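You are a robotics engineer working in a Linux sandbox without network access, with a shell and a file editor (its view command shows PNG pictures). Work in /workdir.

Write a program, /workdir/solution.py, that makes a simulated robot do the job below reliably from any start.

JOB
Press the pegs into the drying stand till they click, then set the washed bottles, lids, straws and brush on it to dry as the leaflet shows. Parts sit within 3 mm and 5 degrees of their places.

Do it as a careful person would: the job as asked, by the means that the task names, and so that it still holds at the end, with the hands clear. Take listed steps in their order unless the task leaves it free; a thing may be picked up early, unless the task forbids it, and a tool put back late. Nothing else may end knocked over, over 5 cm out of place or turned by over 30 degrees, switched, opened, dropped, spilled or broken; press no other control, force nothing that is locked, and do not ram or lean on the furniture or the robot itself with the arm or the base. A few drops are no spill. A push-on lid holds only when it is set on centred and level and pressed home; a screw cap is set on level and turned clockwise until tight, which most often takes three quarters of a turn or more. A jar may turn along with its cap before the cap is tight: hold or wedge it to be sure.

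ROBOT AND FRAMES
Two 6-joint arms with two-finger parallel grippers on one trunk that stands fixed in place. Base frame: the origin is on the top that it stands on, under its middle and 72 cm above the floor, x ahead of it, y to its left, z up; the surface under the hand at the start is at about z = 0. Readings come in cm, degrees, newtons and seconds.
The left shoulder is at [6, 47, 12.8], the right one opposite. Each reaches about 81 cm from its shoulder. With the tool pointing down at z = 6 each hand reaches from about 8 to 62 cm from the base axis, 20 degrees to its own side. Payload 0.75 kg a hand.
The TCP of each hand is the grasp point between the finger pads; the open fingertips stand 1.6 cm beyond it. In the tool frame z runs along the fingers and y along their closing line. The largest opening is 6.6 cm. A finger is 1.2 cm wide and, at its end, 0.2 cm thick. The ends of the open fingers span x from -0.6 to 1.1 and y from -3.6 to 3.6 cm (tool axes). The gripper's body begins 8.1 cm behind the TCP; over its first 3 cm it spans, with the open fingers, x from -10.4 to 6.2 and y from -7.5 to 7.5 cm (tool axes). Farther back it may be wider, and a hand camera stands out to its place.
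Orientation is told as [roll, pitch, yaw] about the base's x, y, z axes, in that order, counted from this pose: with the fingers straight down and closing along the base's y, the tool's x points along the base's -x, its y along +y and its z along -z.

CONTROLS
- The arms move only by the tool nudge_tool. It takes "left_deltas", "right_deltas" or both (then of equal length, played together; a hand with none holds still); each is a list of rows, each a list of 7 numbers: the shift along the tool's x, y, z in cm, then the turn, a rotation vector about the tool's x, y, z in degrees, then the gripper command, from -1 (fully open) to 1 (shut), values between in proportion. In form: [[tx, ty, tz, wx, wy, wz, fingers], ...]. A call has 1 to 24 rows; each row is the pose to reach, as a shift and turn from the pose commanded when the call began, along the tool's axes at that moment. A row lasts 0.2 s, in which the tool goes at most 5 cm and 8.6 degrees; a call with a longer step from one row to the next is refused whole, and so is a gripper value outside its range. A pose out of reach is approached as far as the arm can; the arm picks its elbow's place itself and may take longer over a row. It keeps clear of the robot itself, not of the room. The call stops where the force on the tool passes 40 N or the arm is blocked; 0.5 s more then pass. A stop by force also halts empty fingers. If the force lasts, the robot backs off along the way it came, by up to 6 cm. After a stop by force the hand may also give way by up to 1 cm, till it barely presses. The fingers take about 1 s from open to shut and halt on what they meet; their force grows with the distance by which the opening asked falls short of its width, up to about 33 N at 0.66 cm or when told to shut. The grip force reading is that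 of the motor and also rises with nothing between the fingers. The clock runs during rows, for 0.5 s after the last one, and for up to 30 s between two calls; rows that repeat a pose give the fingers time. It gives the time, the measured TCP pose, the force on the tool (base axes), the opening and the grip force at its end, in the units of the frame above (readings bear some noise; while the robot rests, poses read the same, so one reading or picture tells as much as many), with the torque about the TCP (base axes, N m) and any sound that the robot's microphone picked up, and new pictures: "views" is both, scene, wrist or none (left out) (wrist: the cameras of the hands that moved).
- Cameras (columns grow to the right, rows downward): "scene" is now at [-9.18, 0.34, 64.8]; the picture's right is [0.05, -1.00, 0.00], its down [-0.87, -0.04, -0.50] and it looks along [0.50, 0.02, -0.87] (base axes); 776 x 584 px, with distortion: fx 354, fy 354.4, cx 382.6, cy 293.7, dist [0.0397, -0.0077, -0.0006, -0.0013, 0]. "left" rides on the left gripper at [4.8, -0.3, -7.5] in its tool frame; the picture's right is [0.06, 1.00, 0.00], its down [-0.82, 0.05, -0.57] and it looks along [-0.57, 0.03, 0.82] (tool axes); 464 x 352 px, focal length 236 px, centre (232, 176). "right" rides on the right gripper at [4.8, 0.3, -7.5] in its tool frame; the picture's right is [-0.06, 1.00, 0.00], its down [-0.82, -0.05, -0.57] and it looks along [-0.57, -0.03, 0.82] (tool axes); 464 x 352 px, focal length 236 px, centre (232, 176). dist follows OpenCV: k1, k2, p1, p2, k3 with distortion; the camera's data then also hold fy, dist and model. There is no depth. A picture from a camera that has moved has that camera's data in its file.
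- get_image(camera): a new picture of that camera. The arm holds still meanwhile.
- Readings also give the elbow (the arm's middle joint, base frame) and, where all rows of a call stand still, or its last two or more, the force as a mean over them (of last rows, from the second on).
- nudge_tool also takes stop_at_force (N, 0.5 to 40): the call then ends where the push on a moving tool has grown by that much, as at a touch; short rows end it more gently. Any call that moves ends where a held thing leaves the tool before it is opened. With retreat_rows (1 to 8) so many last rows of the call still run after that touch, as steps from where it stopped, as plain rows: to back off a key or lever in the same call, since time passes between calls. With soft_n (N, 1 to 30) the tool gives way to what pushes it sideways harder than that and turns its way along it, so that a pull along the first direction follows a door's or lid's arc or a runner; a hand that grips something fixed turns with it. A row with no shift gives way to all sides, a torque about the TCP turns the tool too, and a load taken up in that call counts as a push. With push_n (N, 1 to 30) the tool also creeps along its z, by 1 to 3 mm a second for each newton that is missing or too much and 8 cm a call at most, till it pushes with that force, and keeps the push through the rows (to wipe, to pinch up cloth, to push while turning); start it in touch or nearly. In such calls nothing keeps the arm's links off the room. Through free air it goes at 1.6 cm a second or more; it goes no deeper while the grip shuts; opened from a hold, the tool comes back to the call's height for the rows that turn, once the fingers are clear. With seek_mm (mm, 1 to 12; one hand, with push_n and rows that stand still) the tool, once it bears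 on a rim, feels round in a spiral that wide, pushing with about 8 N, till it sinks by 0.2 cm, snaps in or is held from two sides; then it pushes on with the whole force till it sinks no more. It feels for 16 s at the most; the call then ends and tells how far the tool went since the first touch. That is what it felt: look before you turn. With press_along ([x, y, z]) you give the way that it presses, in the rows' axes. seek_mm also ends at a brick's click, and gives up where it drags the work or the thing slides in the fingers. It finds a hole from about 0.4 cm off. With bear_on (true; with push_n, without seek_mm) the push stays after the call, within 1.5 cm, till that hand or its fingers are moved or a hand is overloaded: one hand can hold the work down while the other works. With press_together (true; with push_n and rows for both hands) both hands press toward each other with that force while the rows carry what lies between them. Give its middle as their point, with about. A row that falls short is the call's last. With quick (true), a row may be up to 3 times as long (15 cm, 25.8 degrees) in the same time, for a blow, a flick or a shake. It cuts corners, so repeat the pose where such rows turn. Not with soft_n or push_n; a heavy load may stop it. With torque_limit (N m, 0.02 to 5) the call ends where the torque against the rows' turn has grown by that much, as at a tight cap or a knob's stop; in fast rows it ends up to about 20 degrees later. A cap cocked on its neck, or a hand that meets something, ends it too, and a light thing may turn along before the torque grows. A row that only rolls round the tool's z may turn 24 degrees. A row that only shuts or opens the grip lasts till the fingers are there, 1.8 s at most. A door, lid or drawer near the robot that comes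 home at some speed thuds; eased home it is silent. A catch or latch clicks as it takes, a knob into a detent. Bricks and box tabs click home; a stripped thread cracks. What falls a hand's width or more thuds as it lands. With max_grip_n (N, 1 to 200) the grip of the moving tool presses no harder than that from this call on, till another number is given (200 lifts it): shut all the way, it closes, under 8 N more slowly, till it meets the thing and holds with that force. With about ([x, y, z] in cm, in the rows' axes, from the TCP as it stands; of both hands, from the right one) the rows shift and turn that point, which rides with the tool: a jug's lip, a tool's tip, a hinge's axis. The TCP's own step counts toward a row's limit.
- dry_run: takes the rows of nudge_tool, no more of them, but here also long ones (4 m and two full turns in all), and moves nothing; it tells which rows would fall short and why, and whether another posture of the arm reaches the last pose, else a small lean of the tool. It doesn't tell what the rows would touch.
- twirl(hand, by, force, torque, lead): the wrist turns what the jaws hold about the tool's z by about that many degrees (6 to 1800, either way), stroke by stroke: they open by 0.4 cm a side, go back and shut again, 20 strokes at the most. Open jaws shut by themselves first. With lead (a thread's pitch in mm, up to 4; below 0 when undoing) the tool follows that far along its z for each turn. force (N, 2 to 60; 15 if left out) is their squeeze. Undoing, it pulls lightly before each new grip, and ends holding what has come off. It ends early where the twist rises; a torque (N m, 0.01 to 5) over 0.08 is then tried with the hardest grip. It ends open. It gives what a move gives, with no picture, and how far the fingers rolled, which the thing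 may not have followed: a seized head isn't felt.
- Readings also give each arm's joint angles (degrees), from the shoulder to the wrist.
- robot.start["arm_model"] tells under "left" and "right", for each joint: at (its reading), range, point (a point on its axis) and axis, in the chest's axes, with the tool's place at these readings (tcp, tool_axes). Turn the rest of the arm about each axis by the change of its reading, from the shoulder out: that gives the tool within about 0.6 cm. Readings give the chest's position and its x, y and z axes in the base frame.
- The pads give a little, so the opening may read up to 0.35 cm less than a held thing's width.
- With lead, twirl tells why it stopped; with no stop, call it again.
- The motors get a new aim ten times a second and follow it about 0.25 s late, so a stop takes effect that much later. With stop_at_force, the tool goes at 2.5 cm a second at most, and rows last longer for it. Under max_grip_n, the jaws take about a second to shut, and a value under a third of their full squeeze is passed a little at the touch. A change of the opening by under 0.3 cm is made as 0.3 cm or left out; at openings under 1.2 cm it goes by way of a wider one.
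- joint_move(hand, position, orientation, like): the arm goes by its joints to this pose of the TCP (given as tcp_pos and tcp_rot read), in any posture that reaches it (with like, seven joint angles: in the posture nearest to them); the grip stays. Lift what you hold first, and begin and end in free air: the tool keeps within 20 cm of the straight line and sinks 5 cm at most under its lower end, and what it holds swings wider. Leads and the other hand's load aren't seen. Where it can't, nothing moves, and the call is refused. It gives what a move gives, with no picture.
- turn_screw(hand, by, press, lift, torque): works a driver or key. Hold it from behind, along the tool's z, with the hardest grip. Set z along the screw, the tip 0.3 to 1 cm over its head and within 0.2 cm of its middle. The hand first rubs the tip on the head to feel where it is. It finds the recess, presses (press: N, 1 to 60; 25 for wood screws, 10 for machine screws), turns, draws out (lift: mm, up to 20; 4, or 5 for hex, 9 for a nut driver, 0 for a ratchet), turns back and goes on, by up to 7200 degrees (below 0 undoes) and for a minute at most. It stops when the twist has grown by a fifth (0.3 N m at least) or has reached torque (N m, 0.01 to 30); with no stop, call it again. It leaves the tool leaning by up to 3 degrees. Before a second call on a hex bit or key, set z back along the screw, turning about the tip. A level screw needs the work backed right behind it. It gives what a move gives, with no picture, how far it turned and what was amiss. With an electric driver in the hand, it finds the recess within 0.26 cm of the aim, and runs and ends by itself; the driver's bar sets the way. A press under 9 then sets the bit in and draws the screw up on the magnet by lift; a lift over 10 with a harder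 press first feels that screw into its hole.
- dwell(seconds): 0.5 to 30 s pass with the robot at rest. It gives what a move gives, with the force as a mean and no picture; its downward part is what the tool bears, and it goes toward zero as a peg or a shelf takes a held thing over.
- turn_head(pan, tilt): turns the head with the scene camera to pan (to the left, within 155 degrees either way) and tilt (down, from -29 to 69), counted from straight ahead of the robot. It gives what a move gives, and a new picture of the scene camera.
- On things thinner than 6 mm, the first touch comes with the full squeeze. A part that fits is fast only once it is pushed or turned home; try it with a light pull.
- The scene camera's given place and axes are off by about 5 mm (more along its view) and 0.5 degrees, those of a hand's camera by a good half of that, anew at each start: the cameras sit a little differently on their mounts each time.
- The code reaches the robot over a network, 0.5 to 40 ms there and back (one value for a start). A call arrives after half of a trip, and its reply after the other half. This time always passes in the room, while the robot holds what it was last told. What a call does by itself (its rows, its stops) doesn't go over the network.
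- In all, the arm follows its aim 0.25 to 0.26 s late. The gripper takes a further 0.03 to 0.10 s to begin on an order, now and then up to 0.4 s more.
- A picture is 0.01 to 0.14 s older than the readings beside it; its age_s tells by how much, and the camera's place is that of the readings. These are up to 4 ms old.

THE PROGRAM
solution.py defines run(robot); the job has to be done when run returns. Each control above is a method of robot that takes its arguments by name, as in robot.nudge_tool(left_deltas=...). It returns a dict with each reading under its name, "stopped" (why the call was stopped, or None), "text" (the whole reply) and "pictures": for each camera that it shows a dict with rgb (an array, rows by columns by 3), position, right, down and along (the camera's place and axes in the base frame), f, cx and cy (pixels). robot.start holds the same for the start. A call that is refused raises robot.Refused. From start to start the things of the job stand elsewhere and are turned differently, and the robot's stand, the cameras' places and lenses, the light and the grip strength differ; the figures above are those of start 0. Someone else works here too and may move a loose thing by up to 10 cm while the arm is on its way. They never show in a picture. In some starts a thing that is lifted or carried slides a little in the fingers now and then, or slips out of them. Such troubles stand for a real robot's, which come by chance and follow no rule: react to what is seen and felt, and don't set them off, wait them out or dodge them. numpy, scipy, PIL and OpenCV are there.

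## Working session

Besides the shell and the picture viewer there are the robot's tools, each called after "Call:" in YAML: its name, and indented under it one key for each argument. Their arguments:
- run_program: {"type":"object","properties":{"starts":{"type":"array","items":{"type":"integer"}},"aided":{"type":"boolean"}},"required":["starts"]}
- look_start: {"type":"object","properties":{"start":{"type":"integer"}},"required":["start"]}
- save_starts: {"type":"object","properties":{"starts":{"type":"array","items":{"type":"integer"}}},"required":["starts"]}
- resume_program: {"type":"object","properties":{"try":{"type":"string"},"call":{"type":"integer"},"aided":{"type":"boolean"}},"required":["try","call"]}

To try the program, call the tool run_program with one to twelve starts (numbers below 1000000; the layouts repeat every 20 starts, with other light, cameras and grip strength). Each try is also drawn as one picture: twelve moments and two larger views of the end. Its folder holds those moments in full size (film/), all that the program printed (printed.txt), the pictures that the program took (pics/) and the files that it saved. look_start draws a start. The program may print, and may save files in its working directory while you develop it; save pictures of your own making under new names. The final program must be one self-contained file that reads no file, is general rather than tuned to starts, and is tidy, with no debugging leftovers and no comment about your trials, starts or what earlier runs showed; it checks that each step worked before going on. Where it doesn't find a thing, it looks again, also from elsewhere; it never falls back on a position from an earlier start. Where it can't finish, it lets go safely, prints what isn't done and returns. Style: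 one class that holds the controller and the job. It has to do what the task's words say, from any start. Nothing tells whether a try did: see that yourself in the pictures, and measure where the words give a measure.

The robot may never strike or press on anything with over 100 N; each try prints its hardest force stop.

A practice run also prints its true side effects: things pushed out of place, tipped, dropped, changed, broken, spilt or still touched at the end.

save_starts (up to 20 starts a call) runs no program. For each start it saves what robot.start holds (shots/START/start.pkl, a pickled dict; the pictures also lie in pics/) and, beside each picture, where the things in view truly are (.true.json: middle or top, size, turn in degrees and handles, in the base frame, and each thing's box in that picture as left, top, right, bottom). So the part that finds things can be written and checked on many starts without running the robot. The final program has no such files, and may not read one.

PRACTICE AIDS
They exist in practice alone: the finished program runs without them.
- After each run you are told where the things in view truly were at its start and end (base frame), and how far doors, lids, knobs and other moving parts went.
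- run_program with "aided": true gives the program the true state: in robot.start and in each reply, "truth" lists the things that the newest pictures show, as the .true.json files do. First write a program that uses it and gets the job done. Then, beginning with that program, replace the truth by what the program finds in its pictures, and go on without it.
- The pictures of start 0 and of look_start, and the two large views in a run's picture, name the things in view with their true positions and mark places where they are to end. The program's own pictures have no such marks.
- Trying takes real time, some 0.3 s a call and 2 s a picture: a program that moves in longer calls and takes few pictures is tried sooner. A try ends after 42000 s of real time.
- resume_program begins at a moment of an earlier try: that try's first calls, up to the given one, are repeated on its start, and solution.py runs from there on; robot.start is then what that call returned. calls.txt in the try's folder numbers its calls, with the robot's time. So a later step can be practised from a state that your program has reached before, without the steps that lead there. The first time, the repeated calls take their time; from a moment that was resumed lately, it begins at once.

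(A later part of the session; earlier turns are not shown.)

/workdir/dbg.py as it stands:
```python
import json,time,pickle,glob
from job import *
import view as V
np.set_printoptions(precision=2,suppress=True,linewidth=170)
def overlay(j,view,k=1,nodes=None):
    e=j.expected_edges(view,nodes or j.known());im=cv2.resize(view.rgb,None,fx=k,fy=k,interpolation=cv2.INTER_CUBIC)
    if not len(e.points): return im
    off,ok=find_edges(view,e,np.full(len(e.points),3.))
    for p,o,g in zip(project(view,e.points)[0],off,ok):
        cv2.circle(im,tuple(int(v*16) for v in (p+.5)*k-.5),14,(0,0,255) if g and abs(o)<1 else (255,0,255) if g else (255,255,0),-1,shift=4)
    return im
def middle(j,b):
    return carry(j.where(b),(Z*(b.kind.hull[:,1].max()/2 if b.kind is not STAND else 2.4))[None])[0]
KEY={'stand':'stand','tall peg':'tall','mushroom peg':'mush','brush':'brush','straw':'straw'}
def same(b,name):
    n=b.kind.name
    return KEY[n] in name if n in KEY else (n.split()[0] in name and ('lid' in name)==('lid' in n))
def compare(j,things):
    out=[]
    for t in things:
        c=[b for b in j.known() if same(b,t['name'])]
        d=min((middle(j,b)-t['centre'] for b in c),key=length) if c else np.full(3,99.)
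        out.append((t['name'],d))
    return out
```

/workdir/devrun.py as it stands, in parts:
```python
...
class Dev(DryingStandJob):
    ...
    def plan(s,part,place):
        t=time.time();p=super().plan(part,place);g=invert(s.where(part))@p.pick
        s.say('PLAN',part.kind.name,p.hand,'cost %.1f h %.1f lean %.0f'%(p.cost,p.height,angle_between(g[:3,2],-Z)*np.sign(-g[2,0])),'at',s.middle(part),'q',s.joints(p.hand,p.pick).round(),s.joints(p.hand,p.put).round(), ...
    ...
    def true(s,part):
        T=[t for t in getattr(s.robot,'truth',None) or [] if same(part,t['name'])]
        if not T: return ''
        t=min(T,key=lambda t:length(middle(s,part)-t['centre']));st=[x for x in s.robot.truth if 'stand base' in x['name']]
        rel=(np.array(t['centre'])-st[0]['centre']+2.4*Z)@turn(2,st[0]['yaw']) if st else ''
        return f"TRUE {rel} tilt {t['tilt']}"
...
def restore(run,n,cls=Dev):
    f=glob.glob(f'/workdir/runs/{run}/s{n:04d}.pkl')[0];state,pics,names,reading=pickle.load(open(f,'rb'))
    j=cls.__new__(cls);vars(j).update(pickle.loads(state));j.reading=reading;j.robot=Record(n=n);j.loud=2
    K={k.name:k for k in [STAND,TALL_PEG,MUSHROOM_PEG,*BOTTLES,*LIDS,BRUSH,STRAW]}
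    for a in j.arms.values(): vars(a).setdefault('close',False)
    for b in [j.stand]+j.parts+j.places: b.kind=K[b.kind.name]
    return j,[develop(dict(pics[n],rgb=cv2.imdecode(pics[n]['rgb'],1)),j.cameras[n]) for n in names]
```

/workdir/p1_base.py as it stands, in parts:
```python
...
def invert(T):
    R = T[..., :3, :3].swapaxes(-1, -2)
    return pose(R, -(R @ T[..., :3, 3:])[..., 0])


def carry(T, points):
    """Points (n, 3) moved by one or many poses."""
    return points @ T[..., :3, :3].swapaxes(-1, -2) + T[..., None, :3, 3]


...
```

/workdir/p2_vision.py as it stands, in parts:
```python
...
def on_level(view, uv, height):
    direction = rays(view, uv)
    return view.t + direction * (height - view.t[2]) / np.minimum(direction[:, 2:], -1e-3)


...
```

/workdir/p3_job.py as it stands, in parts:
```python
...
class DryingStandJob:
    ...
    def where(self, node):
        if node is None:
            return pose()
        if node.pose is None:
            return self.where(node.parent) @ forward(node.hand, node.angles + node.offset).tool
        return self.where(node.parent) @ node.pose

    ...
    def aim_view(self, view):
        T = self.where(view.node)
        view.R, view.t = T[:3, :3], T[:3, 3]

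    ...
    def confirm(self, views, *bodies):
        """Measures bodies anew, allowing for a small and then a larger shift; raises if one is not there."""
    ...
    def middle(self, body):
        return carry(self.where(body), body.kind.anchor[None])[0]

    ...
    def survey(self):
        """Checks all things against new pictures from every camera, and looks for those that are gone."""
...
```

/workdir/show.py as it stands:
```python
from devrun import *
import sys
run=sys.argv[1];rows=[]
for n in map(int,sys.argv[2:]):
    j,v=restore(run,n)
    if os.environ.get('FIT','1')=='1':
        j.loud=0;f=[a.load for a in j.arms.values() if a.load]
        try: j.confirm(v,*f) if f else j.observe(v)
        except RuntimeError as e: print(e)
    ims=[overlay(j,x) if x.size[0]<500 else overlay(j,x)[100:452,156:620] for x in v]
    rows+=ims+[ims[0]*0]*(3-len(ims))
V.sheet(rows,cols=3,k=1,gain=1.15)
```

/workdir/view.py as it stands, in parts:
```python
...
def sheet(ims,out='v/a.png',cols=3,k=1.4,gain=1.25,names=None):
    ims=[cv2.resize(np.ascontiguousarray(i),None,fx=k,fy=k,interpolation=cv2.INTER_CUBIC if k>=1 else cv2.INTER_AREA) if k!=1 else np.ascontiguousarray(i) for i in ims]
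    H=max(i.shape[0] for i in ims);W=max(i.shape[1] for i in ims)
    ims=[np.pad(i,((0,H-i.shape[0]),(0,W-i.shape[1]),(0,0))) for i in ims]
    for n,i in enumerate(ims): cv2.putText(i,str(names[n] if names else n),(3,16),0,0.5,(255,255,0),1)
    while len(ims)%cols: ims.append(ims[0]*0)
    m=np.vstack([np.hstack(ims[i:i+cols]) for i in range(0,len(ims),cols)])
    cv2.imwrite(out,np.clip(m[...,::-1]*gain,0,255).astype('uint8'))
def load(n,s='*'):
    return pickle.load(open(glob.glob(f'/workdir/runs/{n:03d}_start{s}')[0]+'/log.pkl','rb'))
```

```bash
cd /workdir; grep -vE "glide|  obs.*wrong \[\]" runs/019_start0/log.txt | cut -c1-175
```

```text
[358 694s] PLAN orange bottle left cost 9.8 h 9.5 lean -125 at [40.56 41.96  7.27] q [ 36.   6. 141. -85.  53. 139.] [103.   3. 137. -43.  58. -49.] [ 3.03 21.    2.56] 8.0s
[374 741s]   held [0.05 0.03 2.55] 0.6 p 125.3 s 0.7 [-7.25 -0.13 -4.74] w 5.05 TRUE [-16.22 -16.82   5.1 ] tilt 90
[376 743s]   held [-0.03  0.04  1.21] 0.4 p 125.4 s 0.7 [-7.24 -0.12 -4.75] w 5.05 TRUE [-16.2  -16.92   3.8 ] tilt 90
[382 753s] FREE orange bottle [ 0.04 -0.32  0.06] 0.9 stand [24.48  2.54] TRUE [-15.82 -16.76   2.6 ] tilt 90
[383 754s] PLAN orange bottle left cost 2.1 h 9.5 lean 55 at [10.03 20.71  2.46] q [ 55.  12. 126.  29.  69.  37.] [ 82.  21.  98. -64.  66. 110.]  0.4s
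[400 791s]   held [ 0.07  0.05 12.89] 0.2 p -54.1 s 0.5 [ 8.06 -0.08  5.85] w 4.96 TRUE [-2.44  4.4  22.5 ] tilt 180
[402 794s]   held [-0.09  0.   11.44] 0.1 p -53.9 s 0.3 [ 8.01 -0.06  5.91] w 4.96 TRUE [-2.41  4.21 21.  ] tilt 180
[405 799s]   held [-0.06  0.04  9.55] 0.1 p -53.8 s 0.3 [ 8.   -0.05  5.92] w 4.96 TRUE [-2.42  4.3  19.1 ] tilt 180
[414 815s] FREE orange bottle [ 0.02 -0.08  0.03] 0.3 stand [24.47  2.55] TRUE [-2.32  4.32  9.6 ] tilt 180
[415 816s] PLAN teal bottle left cost 8.7 h 9.5 lean -125 at [40.27 25.48  7.35] q [ 55.  14. 128. -83.  52. 133.] [103.   7. 133. -43.  58. -48.] [ 2.03 19.    2.56] 8.0s
[430 859s]   held [0.06 0.05 2.51] 0.3 p 125.1 s 0.8 [-7.44 -0.11 -5.19] w 4.96 TRUE [-14.11 -17.43   5.1 ] tilt 90
[432 862s]   held [-0.03  0.02  1.21] 0.2 p 124.9 s 0.8 [-7.47 -0.11 -5.17] w 4.96 TRUE [-14.   -17.52   3.8 ] tilt 90
[438 871s] FREE teal bottle [ 0.13 -0.01 -0.12] 0.4 stand [24.47  2.55] TRUE [-14.01 -17.42   2.6 ] tilt 90
[439 872s] PLAN teal bottle left cost 2.2 h 9.5 lean 55 at [ 9.14 18.95  2.44] q [ 59.  13. 124.  30.  69.  40.] [  35.    5.  122.   69.   54. -113.]  0.4s
[456 913s]   obs [('teal bottle', 195.0, 0.84), ('stand', 160.0, 0.91)] wrong [('red bottle', 14)]
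[456 913s]   held [-0.03  0.09 12.87] 0.3 p -55.1 s 0.0 [8.16 0.   5.66] w 4.96 TRUE [-10.78   4.14  22.5 ] tilt 180
[458 916s]   obs [('teal bottle', 208.0, 0.84), ('stand', 160.0, 0.9)] wrong [('red bottle', 14)]
[458 916s]   held [-0.04  0.07 11.57] 0.2 p -55.0 s 0.1 [ 8.17 -0.01  5.67] w 4.96 TRUE [-10.79   4.24  21.1 ] tilt 180
[461 922s]   obs [('teal bottle', 197.0, 0.83), ('stand', 162.0, 0.89)] wrong [('red bottle', 14)]
[461 922s]   held [-0.1  -0.03  9.56] 0.3 p -54.8 s 0.2 [ 8.17 -0.03  5.68] w 4.96 TRUE [-10.68   4.15  19.1 ] tilt 180
[470 938s] FREE teal bottle [-0.01 -0.06  0.03] 0.2 stand [24.46  2.56] TRUE [-10.71   4.35   9.6 ] tilt 180
[471 939s] PLAN red lid left cost 2.5 h 1.4 lean 30 at [32.78 42.15  1.9 ] q [ 30.   8. 128. -30.  64. 139.] [ 85.  25.  89. -33.  54.  74.]  0.5s
[487 979s]   held [-0.02  0.02  4.22] 0.9 p -29.4 s -0.2 [ 0.98 -0.01  1.96] w 4.43 TRUE [ 5.94 -4.21 11.2 ] tilt 0
[489 982s]   held [0.01 0.07 2.93] 0.3 p -29.0 s -0.3 [ 0.95 -0.03  1.99] w 4.43 TRUE [ 5.94 -4.21 10.  ] tilt 1
[492 987s]   held [-0.01  0.08  0.93] 0.4 p -28.5 s -0.3 [ 0.94 -0.03  1.98] w 4.43 TRUE [ 5.94 -4.21  8.  ] tilt 1
[497 995s] FREE red lid [0.09 0.05 0.03] 0.2 stand [24.45  2.56] TRUE [ 5.93 -4.11  7.1 ] tilt 1
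[498 997s] PLAN orange lid left cost 2.6 h 1.4 lean 30 at [32.45 25.65  1.92] q [  22.    9.  128.   41.   49. -114.] [ 84.  17. 102. -36.  60.  96.]  0.5s
[515 1038s]   held [-0.47 -0.11  4.17] 1.7 p -29.0 s 1.4 [ 1.01 -0.    1.92] w 4.29 TRUE [-2.17 -4.65 11.2 ] tilt 3
[517 1041s]   held [-0.11 -0.06  2.95] 0.0 p -28.7 s 1.4 [ 1.01 -0.02  1.91] w 4.29 TRUE [-2.32 -4.36 10.  ] tilt 2
[520 1046s]   held [0.1  0.03 0.92] 0.3 p -29.1 s 1.3 [ 0.99 -0.02  1.92] w 4.29 TRUE [-2.44 -4.18  8.  ] tilt 2
[525 1055s] FREE orange lid [ 0.08 -0.03 -0.03] 0.6 stand [24.5   2.55] TRUE [-2.34 -4.17  7.1 ] tilt 1
[526 1056s] PLAN teal lid left cost 2.6 h 1.4 lean 30 at [32.61 33.88  1.91] q [ 43.  13. 121. -28.  68. 143.] [ 81.  10. 113. -35.  65. 112.]  0.5s
[541 1088s]   held [0.05 0.01 4.21] 0.4 p -29.4 s -0.7 [1.   0.04 1.98] w 4.41 TRUE [-10.72  -4.23  11.3 ] tilt 0
[543 1090s]   held [0.05 0.07 3.  ] 0.5 p -29.0 s -0.6 [1.   0.03 1.98] w 4.41 TRUE [-10.81  -4.25  10.1 ] tilt 1
[546 1095s]   held [-0.07 -0.    1.02] 0.3 p -29.1 s -0.5 [0.98 0.03 2.01] w 4.41 TRUE [-10.7   -4.33   8.1 ] tilt 1
[551 1104s] FREE teal lid [ 0.05 -0.17  0.04] 0.3 stand [24.5   2.55] TRUE [-10.52  -4.2    7.1 ] tilt 1
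[552 1105s] PLAN brush right cost 5.5 h 8.5 lean 65 at [ 22.06 -29.     2.63] q [ 20. -17. 157.  50.  38.  74.] [  33.   26.  104.   67.   82. -132.]  0.3s
[570 1150s]   held [-0.07  0.11  6.72] 0.7 p -64.3 s -0.6 [7.89 0.09 3.8 ] w 1.06 TRUE [12.36  5.47 16.6 ] tilt 0
[572 1153s]   held [ 0.   -0.05  5.14] 0.3 p -64.5 s -0.6 [7.96 0.1  3.77] w 1.06 TRUE [12.36  5.47 15.1 ] tilt 0
[575 1158s]   held [0.01 0.07 3.16] 0.3 p -64.3 s -0.5 [7.97 0.1  3.85] w 1.06 TRUE [12.36  5.47 13.1 ] tilt 0
[582 1169s] FREE brush [0.02 0.02 0.1 ] 0.4 stand [24.52  2.58] TRUE [12.36  5.47 10.1 ] tilt 0
[583 1171s] PLAN straw left cost 4.5 h 8.5 lean -45 at [23.88 34.07  1.7 ] q [ 59.  17. 123. -24.  82. 160.] [ 86.  39.  68. -49.  63. -94.]  0.2s
[600 1212s]   held [-0.12 -0.21  5.75] 0.5 p 45.4 s -0.2 [-5.83  0.03  6.76] w 0.67 TRUE [12.6   0.86 13.4 ] tilt 0
[602 1216s]   held [-0.18  0.15  4.15] 0.6 p 45.6 s -0.3 [-5.86  0.06  6.73] w 0.67 TRUE [12.31  0.82 11.8 ] tilt 1
[608 1225s]   obs [('straw', 0.0, 0.0), ('stand', 280.0, 0.81)] wrong [('tall peg', 10), ('straw', 21)]
[608 1225s]   obs [('straw', 0.0, 0.0)] wrong [('tall peg', 10), ('straw', 21)]
Again: the straw is not seen where it should be
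[613 1234s]   held [0.15 0.04 5.62] 0.2 p 45.4 s -0.3 [-5.83  0.05  6.75] w 0.67 TRUE [12.38  1.03 13.2 ] tilt 0
[615 1237s]   held [0.05 0.04 4.23] 0.2 p 45.4 s -0.3 [-5.83  0.06  6.77] w 0.67 TRUE [12.39  0.93 11.9 ] tilt 0
[621 1246s]   obs [('straw', 81.0, 0.51), ('stand', 278.0, 0.82)] wrong [('tall peg', 10)]
[621 1246s]   held [-0.04 -0.01  2.27] 0.3 p 45.7 s -0.4 [-5.87  0.1   6.76] w 0.67 TRUE [12.39  0.93  9.9 ] tilt 1
[627 1256s] FREE straw [-0.71  0.39  0.19] 3.6 stand [24.52  2.57] TRUE [12.39  0.93  7.8 ] tilt 0
[628 1258s] PLAN straw right cost 2.3 h 8.5 lean 55 at [23.24 -9.64  7.78] q [ 86.  20. 104. -49.  78. 122.] [ 87.  21. 105. -53.  78. 123.]  0.5s
[644 1293s]   obs [('straw', 0.0, 0.0), ('stand', 175.0, 0.9)] wrong [('straw', 21)]
[644 1293s]   held [ 1.72 -0.06  5.64] 7.5 p -46.6 s 0.1 [ 5.91 -0.08  6.6 ] w 0.65 TRUE [12.35  1.23 13.2 ] tilt 3
[647 1299s]   obs [('straw', 0.0, 0.0), ('stand', 207.0, 0.97)] wrong [('straw', 21)]
[647 1299s]   held [ 2.07 -0.11  4.37] 9.5 p -37.0 s 0.4 [ 4.43 -0.17  7.98] w 0.65 TRUE [12.46  0.44 12.  ] tilt 5
[650 1305s]   obs [('straw', 0.0, 0.0), ('stand', 234.0, 0.88)] wrong [('straw', 21)]
[650 1305s]   obs [('straw', 0.0, 0.0)] wrong [('straw', 21)]
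Again: the straw is not seen where it should be
[655 1314s]   obs [('straw', 0.0, 0.0), ('stand', 231.0, 0.85)] wrong [('straw', 21)]
[655 1314s]   obs [('straw', 0.0, 0.0)] wrong [('straw', 21)]
Again: the straw is not seen where it should be
[660 1322s]   obs [('straw', 0.0, 0.0), ('stand', 201.0, 0.88)] wrong [('straw', 21)]
[660 1322s]   held [-1.71  0.03  5.59] 7.2 p -51.5 s -0.5 [6.67 0.03 5.82] w 0.67 TRUE [12.42  0.03 13.3 ] tilt 7
[663 1328s]   held [-0.07  0.05  4.26] 0.1 p -51.5 s -0.5 [6.69 0.02 5.84] w 0.67 TRUE [12.31  0.82 12.  ] tilt 0
[666 1333s]   held [0.01 0.   2.33] 0.1 p -51.6 s -0.5 [6.7  0.03 5.81] w 0.65 TRUE [12.29  0.92 10.1 ] tilt 0
[672 1343s]   obs [('straw', 96.0, 0.53), ('stand', 187.0, 0.88)] wrong [('brush', 20)]
[672 1343s] FREE straw [-0.08  0.05  0.12] 2.4 stand [24.5  2.6] TRUE [12.6   0.86  7.8 ] tilt 2
[673 1344s]   obs [] wrong [('brush', 20)]
[673 1344s]   obs [('brush', 0.0, 0.0)] wrong [('brush', 20)]
[673 1344s]   obs [('brush', 0.0, 0.0)] wrong [('brush', 20)]
[673 1344s] PLAN straw left cost 4.4 h 8.5 lean 65 at [20.65 34.13  1.67] q [ 59.   2. 135. -16.  65. -23.] [ 89.  28.  99. -97.  41. 120.]  0.2s
   [684] TEXT ['stopped in row 1 (left hand): the force on the tool passed its limit at 44 N (the readings are from after the stop); the commanded pose is now the measured one
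Setback: stopped in row 1 (left hand): the force on the tool passed its limit at 44 N (the readings are from after the stop); the commanded pose is now the measured one
[689 1375s]   obs [] wrong [('straw', 22), ('straw', 23)]
[689 1375s]   obs [('straw', 92.0, 0.35)] wrong [('straw', 23)]
[689 1375s]   obs [('straw', 88.0, 0.41)] wrong [('straw', 23)]
[689 1375s]   obs [('straw', 68.0, 0.37)] wrong [('straw', 23)]
[689 1375s]   obs [('straw', 85.0, 0.39)] wrong [('straw', 23)]
[689 1375s]   obs [('straw', 68.0, 0.37)] wrong [('straw', 23)]
[689 1375s]   obs [('straw', 88.0, 0.39)] wrong [('straw', 23)]
Setback: there is no way to grip the straw
[690 1381s]   obs [('straw', 80.0, 0.44)] wrong [('straw', 23)]
[690 1381s]   obs [('straw', 99.0, 0.43)] wrong [('straw', 23)]
[690 1381s]   obs [('straw', 85.0, 0.33)] wrong [('straw', 23)]
[690 1381s]   obs [('straw', 82.0, 0.39)] wrong [('straw', 23)]
[690 1381s]   obs [('straw', 80.0, 0.41)] wrong [('straw', 23)]
[690 1381s]   obs [('straw', 74.0, 0.42)] wrong [('straw', 23)]
Setback: there is no way to grip the straw
[691 1386s]   obs [('straw', 96.0, 0.41)] wrong [('straw', 23)]
[691 1386s]   obs [('straw', 82.0, 0.39)] wrong [('straw', 23)]
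[691 1386s]   obs [('straw', 81.0, 0.4)] wrong [('straw', 23)]
[691 1386s]   obs [('straw', 68.0, 0.35)] wrong [('straw', 23)]
[691 1386s]   obs [('straw', 80.0, 0.42)] wrong [('straw', 23)]
[691 1386s]   obs [('straw', 80.0, 0.39)] wrong [('straw', 23)]
Setback: there is no way to grip the straw
[692 1392s]   obs [('straw', 100.0, 0.43)] wrong [('straw', 23)]
[692 1392s]   obs [('straw', 82.0, 0.4)] wrong [('straw', 23)]
[692 1392s]   obs [('straw', 78.0, 0.4)] wrong [('straw', 23)]
[692 1392s]   obs [('straw', 82.0, 0.38)] wrong [('straw', 23)]
[692 1392s]   obs [('straw', 69.0, 0.35)] wrong [('straw', 23)]
[692 1392s]   obs [('straw', 79.0, 0.39)] wrong [('straw', 23)]
Setback: there is no way to grip the straw
[693 1397s]   obs [('straw', 97.0, 0.4)] wrong [('straw', 23)]
[693 1397s]   obs [('straw', 83.0, 0.41)] wrong [('straw', 23)]
[693 1397s]   obs [('straw', 82.0, 0.39)] wrong [('straw', 23)]
[693 1397s]   obs [('straw', 83.0, 0.37)] wrong [('straw', 23)]
[693 1397s]   obs [('straw', 82.0, 0.43)] wrong [('straw', 23)]
[693 1397s]   obs [('straw', 80.0, 0.41)] wrong [('straw', 23)]
Setback: there is no way to grip the straw
[702 1428s]   obs [] wrong [('tall peg', 8), ('tall peg', 10)]
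[708 1447s]   obs [] wrong [('tall peg', 8)]
[710 1455s] CHECK tall peg True [-0.06  0.04 -0.05] 0.3 TRUE [-10.81   4.34   7.  ] tilt 0
[710 1455s] CHECK tall peg True [-0.12  0.01 -0.1 ] 0.2 TRUE [-2.42  4.3   7.  ] tilt 0
[710 1455s] CHECK tall peg True [-0.08  0.04 -0.08] 0.2 TRUE [5.95 4.37 7.  ] tilt 0
[710 1455s] CHECK mushroom peg True [ 0.02  0.04 -0.12] 0.3 TRUE [-10.81  -4.25   4.1 ] tilt 1
[710 1455s] CHECK mushroom peg True [ 0.    0.02 -0.08] 0.2 TRUE [-2.43 -4.28  4.1 ] tilt 0
[710 1455s] CHECK mushroom peg True [-0.01  0.05 -0.12] 0.4 TRUE [-2.43 -4.28  4.1 ] tilt 0
[710 1455s] CHECK red bottle True [ 0.07 -0.09  0.01] 0.1 TRUE [6.05 4.38 9.6 ] tilt 180
[710 1455s] CHECK orange bottle True [-0.03 -0.04  0.02] 0.3 TRUE [-2.32  4.32  9.6 ] tilt 180
[710 1455s] CHECK teal bottle True [-0.06 -0.07  0.02] 0.2 TRUE [-10.7    4.25   9.6 ] tilt 180
[710 1455s] CHECK red lid True [0.06 0.05 0.05] 0.3 TRUE [ 5.94 -4.21  7.1 ] tilt 1
[710 1455s] CHECK orange lid True [ 0.02 -0.03  0.02] 0.3 TRUE [-2.33 -4.27  7.1 ] tilt 0
[710 1455s] CHECK teal lid True [-0.01 -0.18  0.07] 0.8 TRUE [-10.62  -4.22   7.1 ] tilt 1
[710 1455s] CHECK brush False [0.01 0.03 0.11] 0.3 TRUE [12.36  5.47 10.1 ] tilt 0
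[710 1455s] CHECK straw True [-0.04  0.04  0.17] 2.1 TRUE [12.6   0.86  7.8 ] tilt 2
[710 1455s] CHECK straw False [ 3.33 -0.43  0.17] 2.1 TRUE [12.6   0.86  7.8 ] tilt 2
[710 1455s] CHECK straw False [ 6.69 -0.9   0.17] 2.1 TRUE [12.6   0.86  7.8 ] tilt 2
[710 1455s] END real 819s
```

View /workdir/runs/019_start0/film.png

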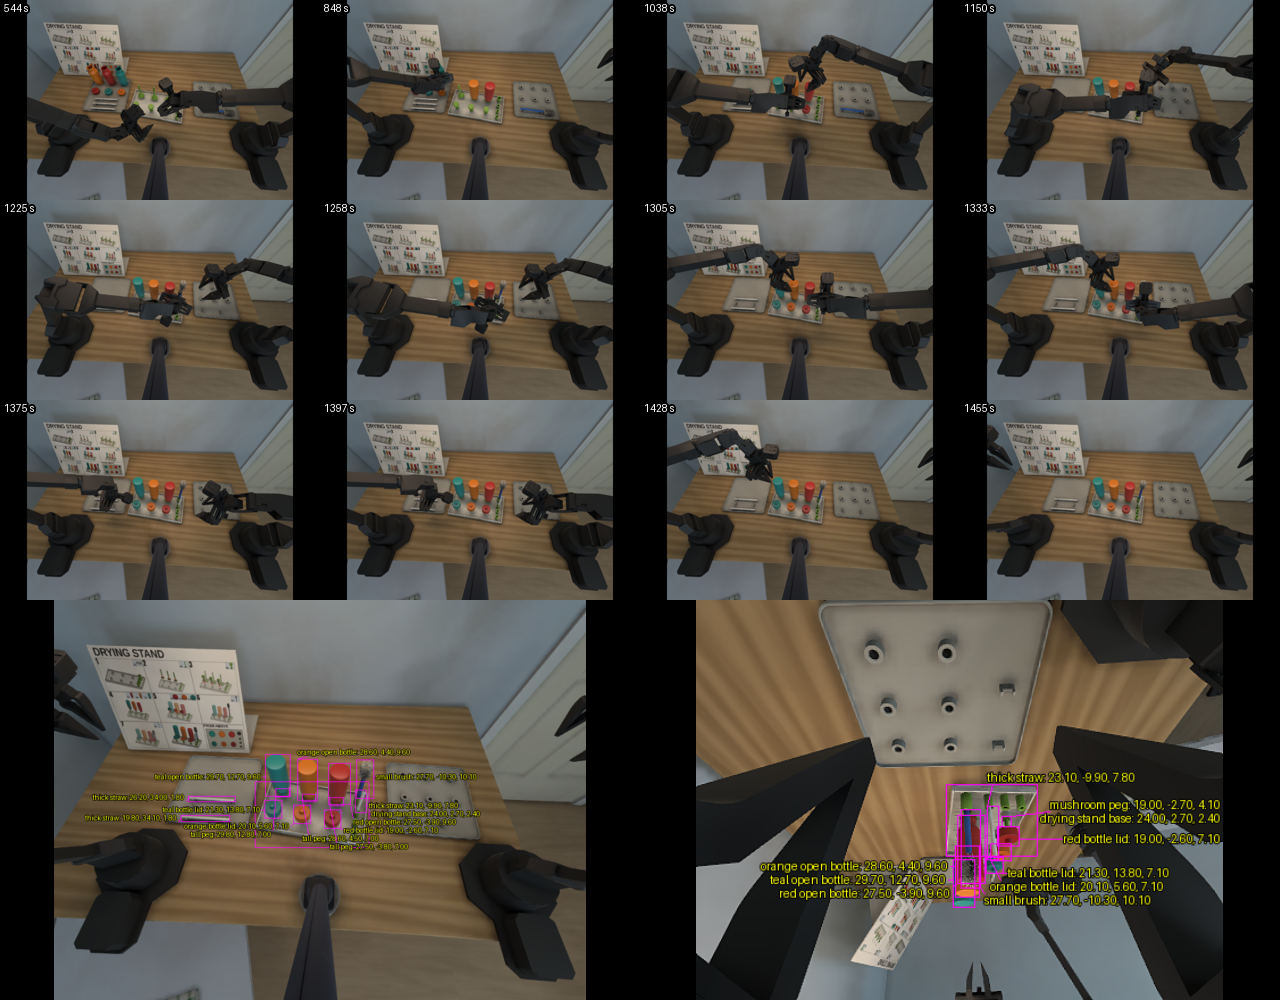

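```bash
cd /workdir; grep -nE "^\[(67[3-9]|68[0-8]) " runs/019_start0/log.txt | cut -c1-150; ls runs/019_start0/s06[789]*; python3 show.py 019_start0 608 627 647 672 2>&1 | cut -c1-150
```

```text
257:[673 1344s]   obs [] wrong [('brush', 20)]
258:[673 1344s]   obs [('brush', 0.0, 0.0)] wrong [('brush', 20)]
259:[673 1344s]   obs [('brush', 0.0, 0.0)] wrong [('brush', 20)]
260:[673 1344s] PLAN straw left cost 4.4 h 8.5 lean 65 at [20.65 34.13  1.67] q [ 59.   2. 135. -16.  65. -23.] [ 89.  28.  99. -97.  41. 120.]  0.2s
261:[679 1360s]   obs [('straw', 80.0, 0.97)] wrong []
262:[680 1362s]   glide [ 0.1  -0.14 -0.01] [-0.1 -2.3  4. ]
263:[681 1363s]   obs [('straw', 81.0, 0.99)] wrong []
264:[682 1365s]   glide [ 0.04 -0.35  0.47] [-2.5 -5.4 29.9]
265:[683 1366s]   glide [ 0.06 -0.34  0.47] [-4.3 -6.9 33.8]
268:[688 1374s]   glide [ 0.01 -0.16  0.  ] [ 0.4  0.2 -5.4]
runs/019_start0/s0672.pkl
runs/019_start0/s0673.pkl
runs/019_start0/s0679.pkl
runs/019_start0/s0681.pkl
runs/019_start0/s0689.pkl
runs/019_start0/s0690.pkl
runs/019_start0/s0691.pkl
runs/019_start0/s0692.pkl
runs/019_start0/s0693.pkl
runs/019_start0/s0697.pkl
[608 1225s]   obs [('straw', 0.0, 0.0)] wrong [('tall peg', 10), ('straw', 21)]
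[608 1225s]   obs [('straw', 0.0, 0.0)] wrong [('tall peg', 10), ('straw', 21)]
the straw is not seen where it should be
[647 1299s]   obs [('straw', 0.0, 0.0)] wrong [('straw', 21)]
[647 1299s]   obs [('straw', 0.0, 0.0)] wrong [('straw', 21)]
the straw is not seen where it should be
```

View /workdir/v/a.png

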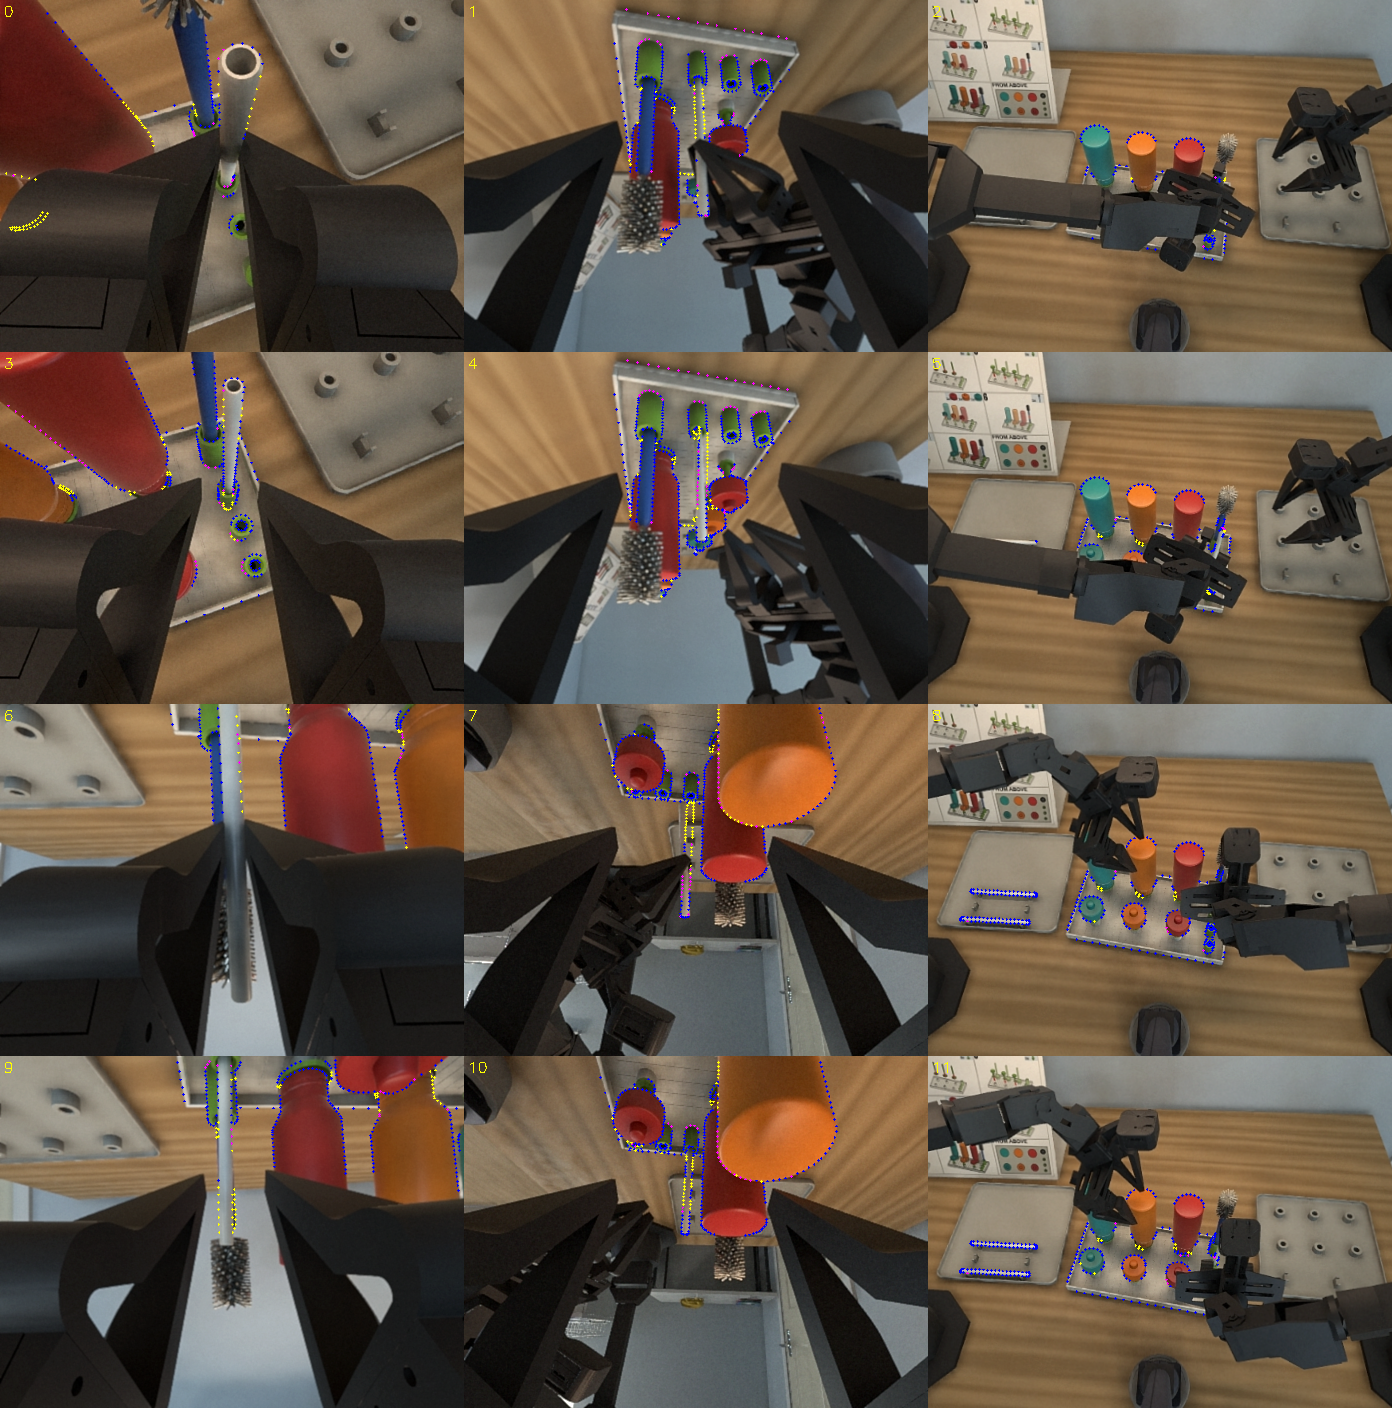

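```bash
cd /workdir; python3 - <<'E'
from devrun import *
ims=[]
for n in (679,681,689):
    j,v=restore('019_start0',n)
    x=v[0] if n<689 else v[1]
    ims.append(cv2.resize(x.rgb,None,fx=1.4,fy=1.4))
j,v=restore('019_start0',673)
ims.append(cv2.resize(v[0].rgb[225:335,160:305],(649,493),interpolation=cv2.INTER_CUBIC))
V.sheet(ims,cols=2,k=1,gain=1.15)
E
```

```text
(no output)
```

View /workdir/v/a.png

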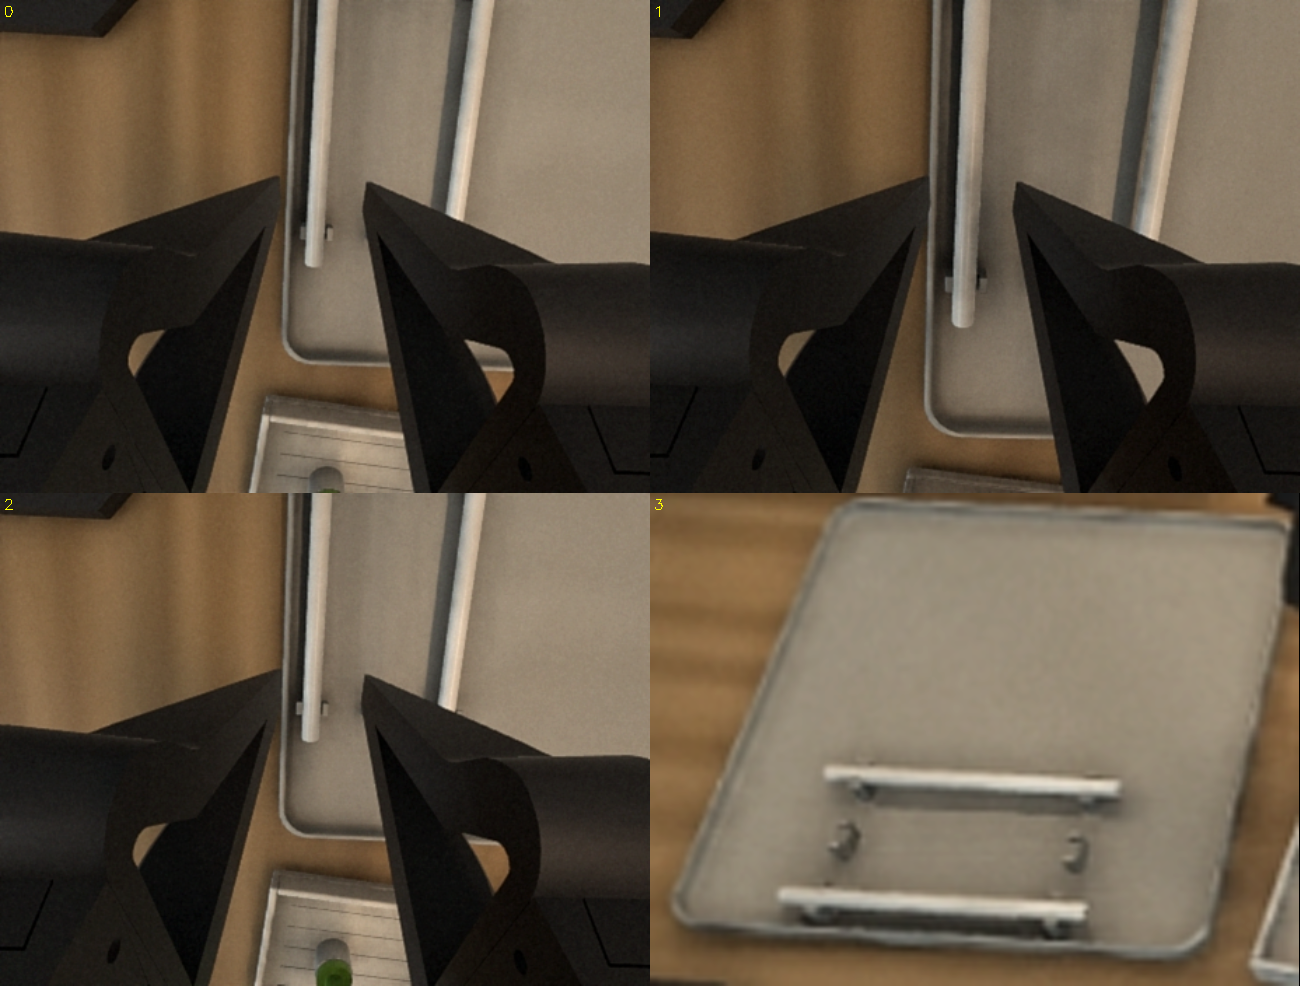

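```bash
cd /workdir; python3 - <<'E'
from devrun import *
import json,glob
j,v=restore('019_start0',673);j.loud=0
part=j.nodes[22] if j.middle(j.nodes[22])[0]<22 else j.nodes[23]
p=j.plan(part,j.places[14]);g=invert(j.where(part))@p.pick
print(invert(g)[:3,3]+invert(g)[:3,2]*p.height, carry(p.pick,np.array([[-.18,1.3,1.6],[.83,1.3,1.6],[-.18,-1.3,1.6],[.83,-1.3,1.6]])))
j,v=restore('019_start0',681);j.loud=0;j.confirm(v,j.nodes[part.number]);j.aim_view(v[0]);j.aim_view(v[1])
print(j.middle(j.nodes[part.number]),v[0].t)
print(v[0].value[100,196:232].round())
for h in (0,.4,1,1.3,1.6):
    print(h,on_level(v[0],np.array([[200.5,100],[204,100],[198.5,260],[201.5,260],[260,310.],[260,307.]]),h)[:,:2].round(2).tolist())
print(v[0].value[260,192:210].round(), v[0].value[300:316,260].round())
V.sheet([cv2.resize(v[0].rgb[230:330,180:290],None,fx=7,fy=7,interpolation=cv2.INTER_CUBIC)],cols=1,k=1,gain=1.3)
# straw-to-straw layout on all starts
for s in range(0,20,3):
    t=json.load(open(glob.glob(f'shots/{s}/pics/*scene*.true.json')[0]))
    t=t if isinstance(t,list) else t['things']
    print(s,[(x['name'][:8],x['centre']) for x in t if 'straw' in x['name'] or 'tray' in x['name']])
E
```

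```text
[673 1344s] PLAN straw left cost 4.4 h 8.5 lean 65 at [20.65 34.13  1.67] q [ 59.   2. 135. -16.  65. -23.] [ 89.  28. 100. -98.  40. 120.]  0.2s
[ 0.3 -0.   0.8] [[21.92 32.44  0.76]
 [21.94 33.36  1.18]
 [19.32 32.49  0.76]
 [19.34 33.41  1.18]]
[20.71 34.12  1.61] [20.56 32.35 13.17]
[ 64.  61.  57.  63.  88. 103. 104.  99.  89.  71.  54.  50.  51.  54.  55.  56.  51.  40.  32.  29.  27.  23.  20.  32.  75. 119. 133. 139. 143. 146. 145. 144. 143.
 147. 153. 147.]
0 [[19.21, 33.74], [19.4, 33.74], [19.13, 24.36], [19.31, 24.36], [23.1, 20.85], [23.08, 21.07]]
0.4 [[19.26, 33.69], [19.44, 33.7], [19.17, 24.6], [19.35, 24.6], [23.02, 21.2], [23.01, 21.41]]
1 [[19.32, 33.63], [19.49, 33.64], [19.23, 24.97], [19.4, 24.97], [22.9, 21.72], [22.89, 21.93]]
1.3 [[19.35, 33.6], [19.51, 33.61], [19.27, 25.15], [19.43, 25.15], [22.85, 21.98], [22.83, 22.19]]
1.6 [[19.38, 33.57], [19.54, 33.57], [19.3, 25.33], [19.46, 25.33], [22.79, 22.25], [22.78, 22.44]]
[ 66.  64.  62.  67.  86. 105. 107.  97.  83.  69.  62.  63.  65.  67.  71.  77.  83.  88.] [ 63.  59.  56.  53.  51.  53.  56.  61.  64.  73.  96. 122. 126.  98.  87.  89.]
0 [('thick st', [20.2, 34.0, 1.8]), ('thick st', [23.4, 34.0, 1.8]), ('thick st', [26.6, 33.9, 1.8])]
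3 [('thick st', [19.6, 31.8, 1.8]), ('thick st', [22.8, 31.8, 1.8]), ('thick st', [26.0, 31.9, 1.8])]
6 [('thick st', [19.9, 31.5, 1.8]), ('thick st', [23.1, 31.5, 1.8]), ('thick st', [26.3, 31.5, 1.8])]
9 [('thick st', [19.9, 31.5, 1.8]), ('thick st', [23.1, 31.5, 1.8]), ('thick st', [26.3, 31.5, 1.8])]
12 [('thick st', [19.5, 36.5, 1.8]), ('thick st', [22.7, 36.5, 1.8]), ('thick st', [25.9, 36.5, 1.8])]
15 [('thick st', [19.9, 31.5, 1.8]), ('thick st', [23.1, 31.5, 1.8]), ('thick st', [26.3, 31.5, 1.8])]
18 [('thick st', [20.0, 32.5, 1.8]), ('thick st', [23.2, 32.7, 1.8]), ('thick st', [26.4, 32.9, 1.8])]
```

View /workdir/v/a.png

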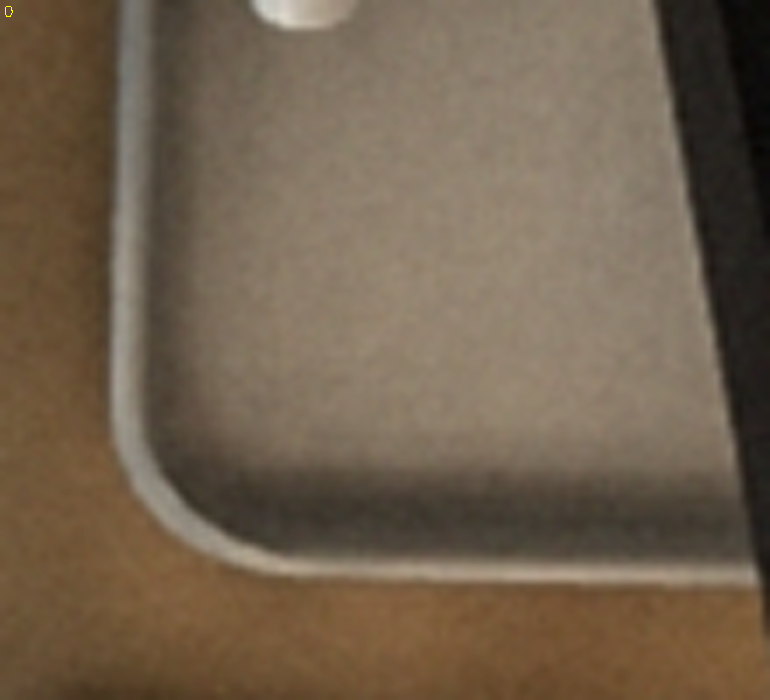

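```bash
cd /workdir; python3 - <<'E'
from devrun import *
j,v=restore('019_start0',689);j.loud=2
class Q(Dev):
    def look(s,*n): return v
    def adopt(s,views,body,T):
        r=super().adopt(views,body,T);print('adopt',body.kind.name,carry(T,body.kind.anchor[None])[0],T[:3,2],r,s.middle(body),s.where(body)[:3,2]);return r
j.__class__=Q
j.survey()
V.sheet([overlay(j,x) if x.size[0]<500 else overlay(j,x)[100:452,106:570] for x in v],cols=3,k=1,gain=1.15)
E
```

```text
[689 1375s]   obs [] wrong [('straw', 22), ('straw', 23)]
[689 1375s]   obs [('straw', 31.0, 0.84)] wrong []
adopt straw [46.42 33.65  0.92] [-0.09  1.    0.  ] True [46.55 33.5   1.04] [-0.03  1.    0.04]
[689 1375s]   obs [('straw', 92.0, 0.35)] wrong [('straw', 23)]
adopt straw [ 22.   -11.06  -0.08] [-1.    0.09  0.  ] False [20.7  34.11  1.62] [-0.02 -1.    0.02]
[689 1375s]   obs [('straw', 88.0, 0.41)] wrong [('straw', 23)]
adopt straw [26.32 37.72  2.16] [1.   0.04 0.  ] False [20.7  34.11  1.62] [-0.02 -1.    0.02]
[689 1375s]   obs [('straw', 68.0, 0.37)] wrong [('straw', 23)]
adopt straw [26.81 39.62  1.6 ] [-0.98  0.18  0.  ] False [20.7  34.11  1.62] [-0.02 -1.    0.02]
[689 1375s]   obs [('straw', 85.0, 0.39)] wrong [('straw', 23)]
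adopt straw [26.86 38.34  1.6 ] [0.97 0.22 0.  ] False [20.7  34.11  1.62] [-0.02 -1.    0.02]
[689 1375s]   obs [('straw', 68.0, 0.37)] wrong [('straw', 23)]
adopt straw [26.82 39.19  1.6 ] [-0.99  0.13  0.  ] False [20.7  34.11  1.62] [-0.02 -1.    0.02]
[689 1375s]   obs [('straw', 88.0, 0.39)] wrong [('straw', 23)]
adopt straw [26.82 39.19  1.6 ] [-1.    0.09  0.  ] False [20.7  34.11  1.62] [-0.02 -1.    0.02]
```

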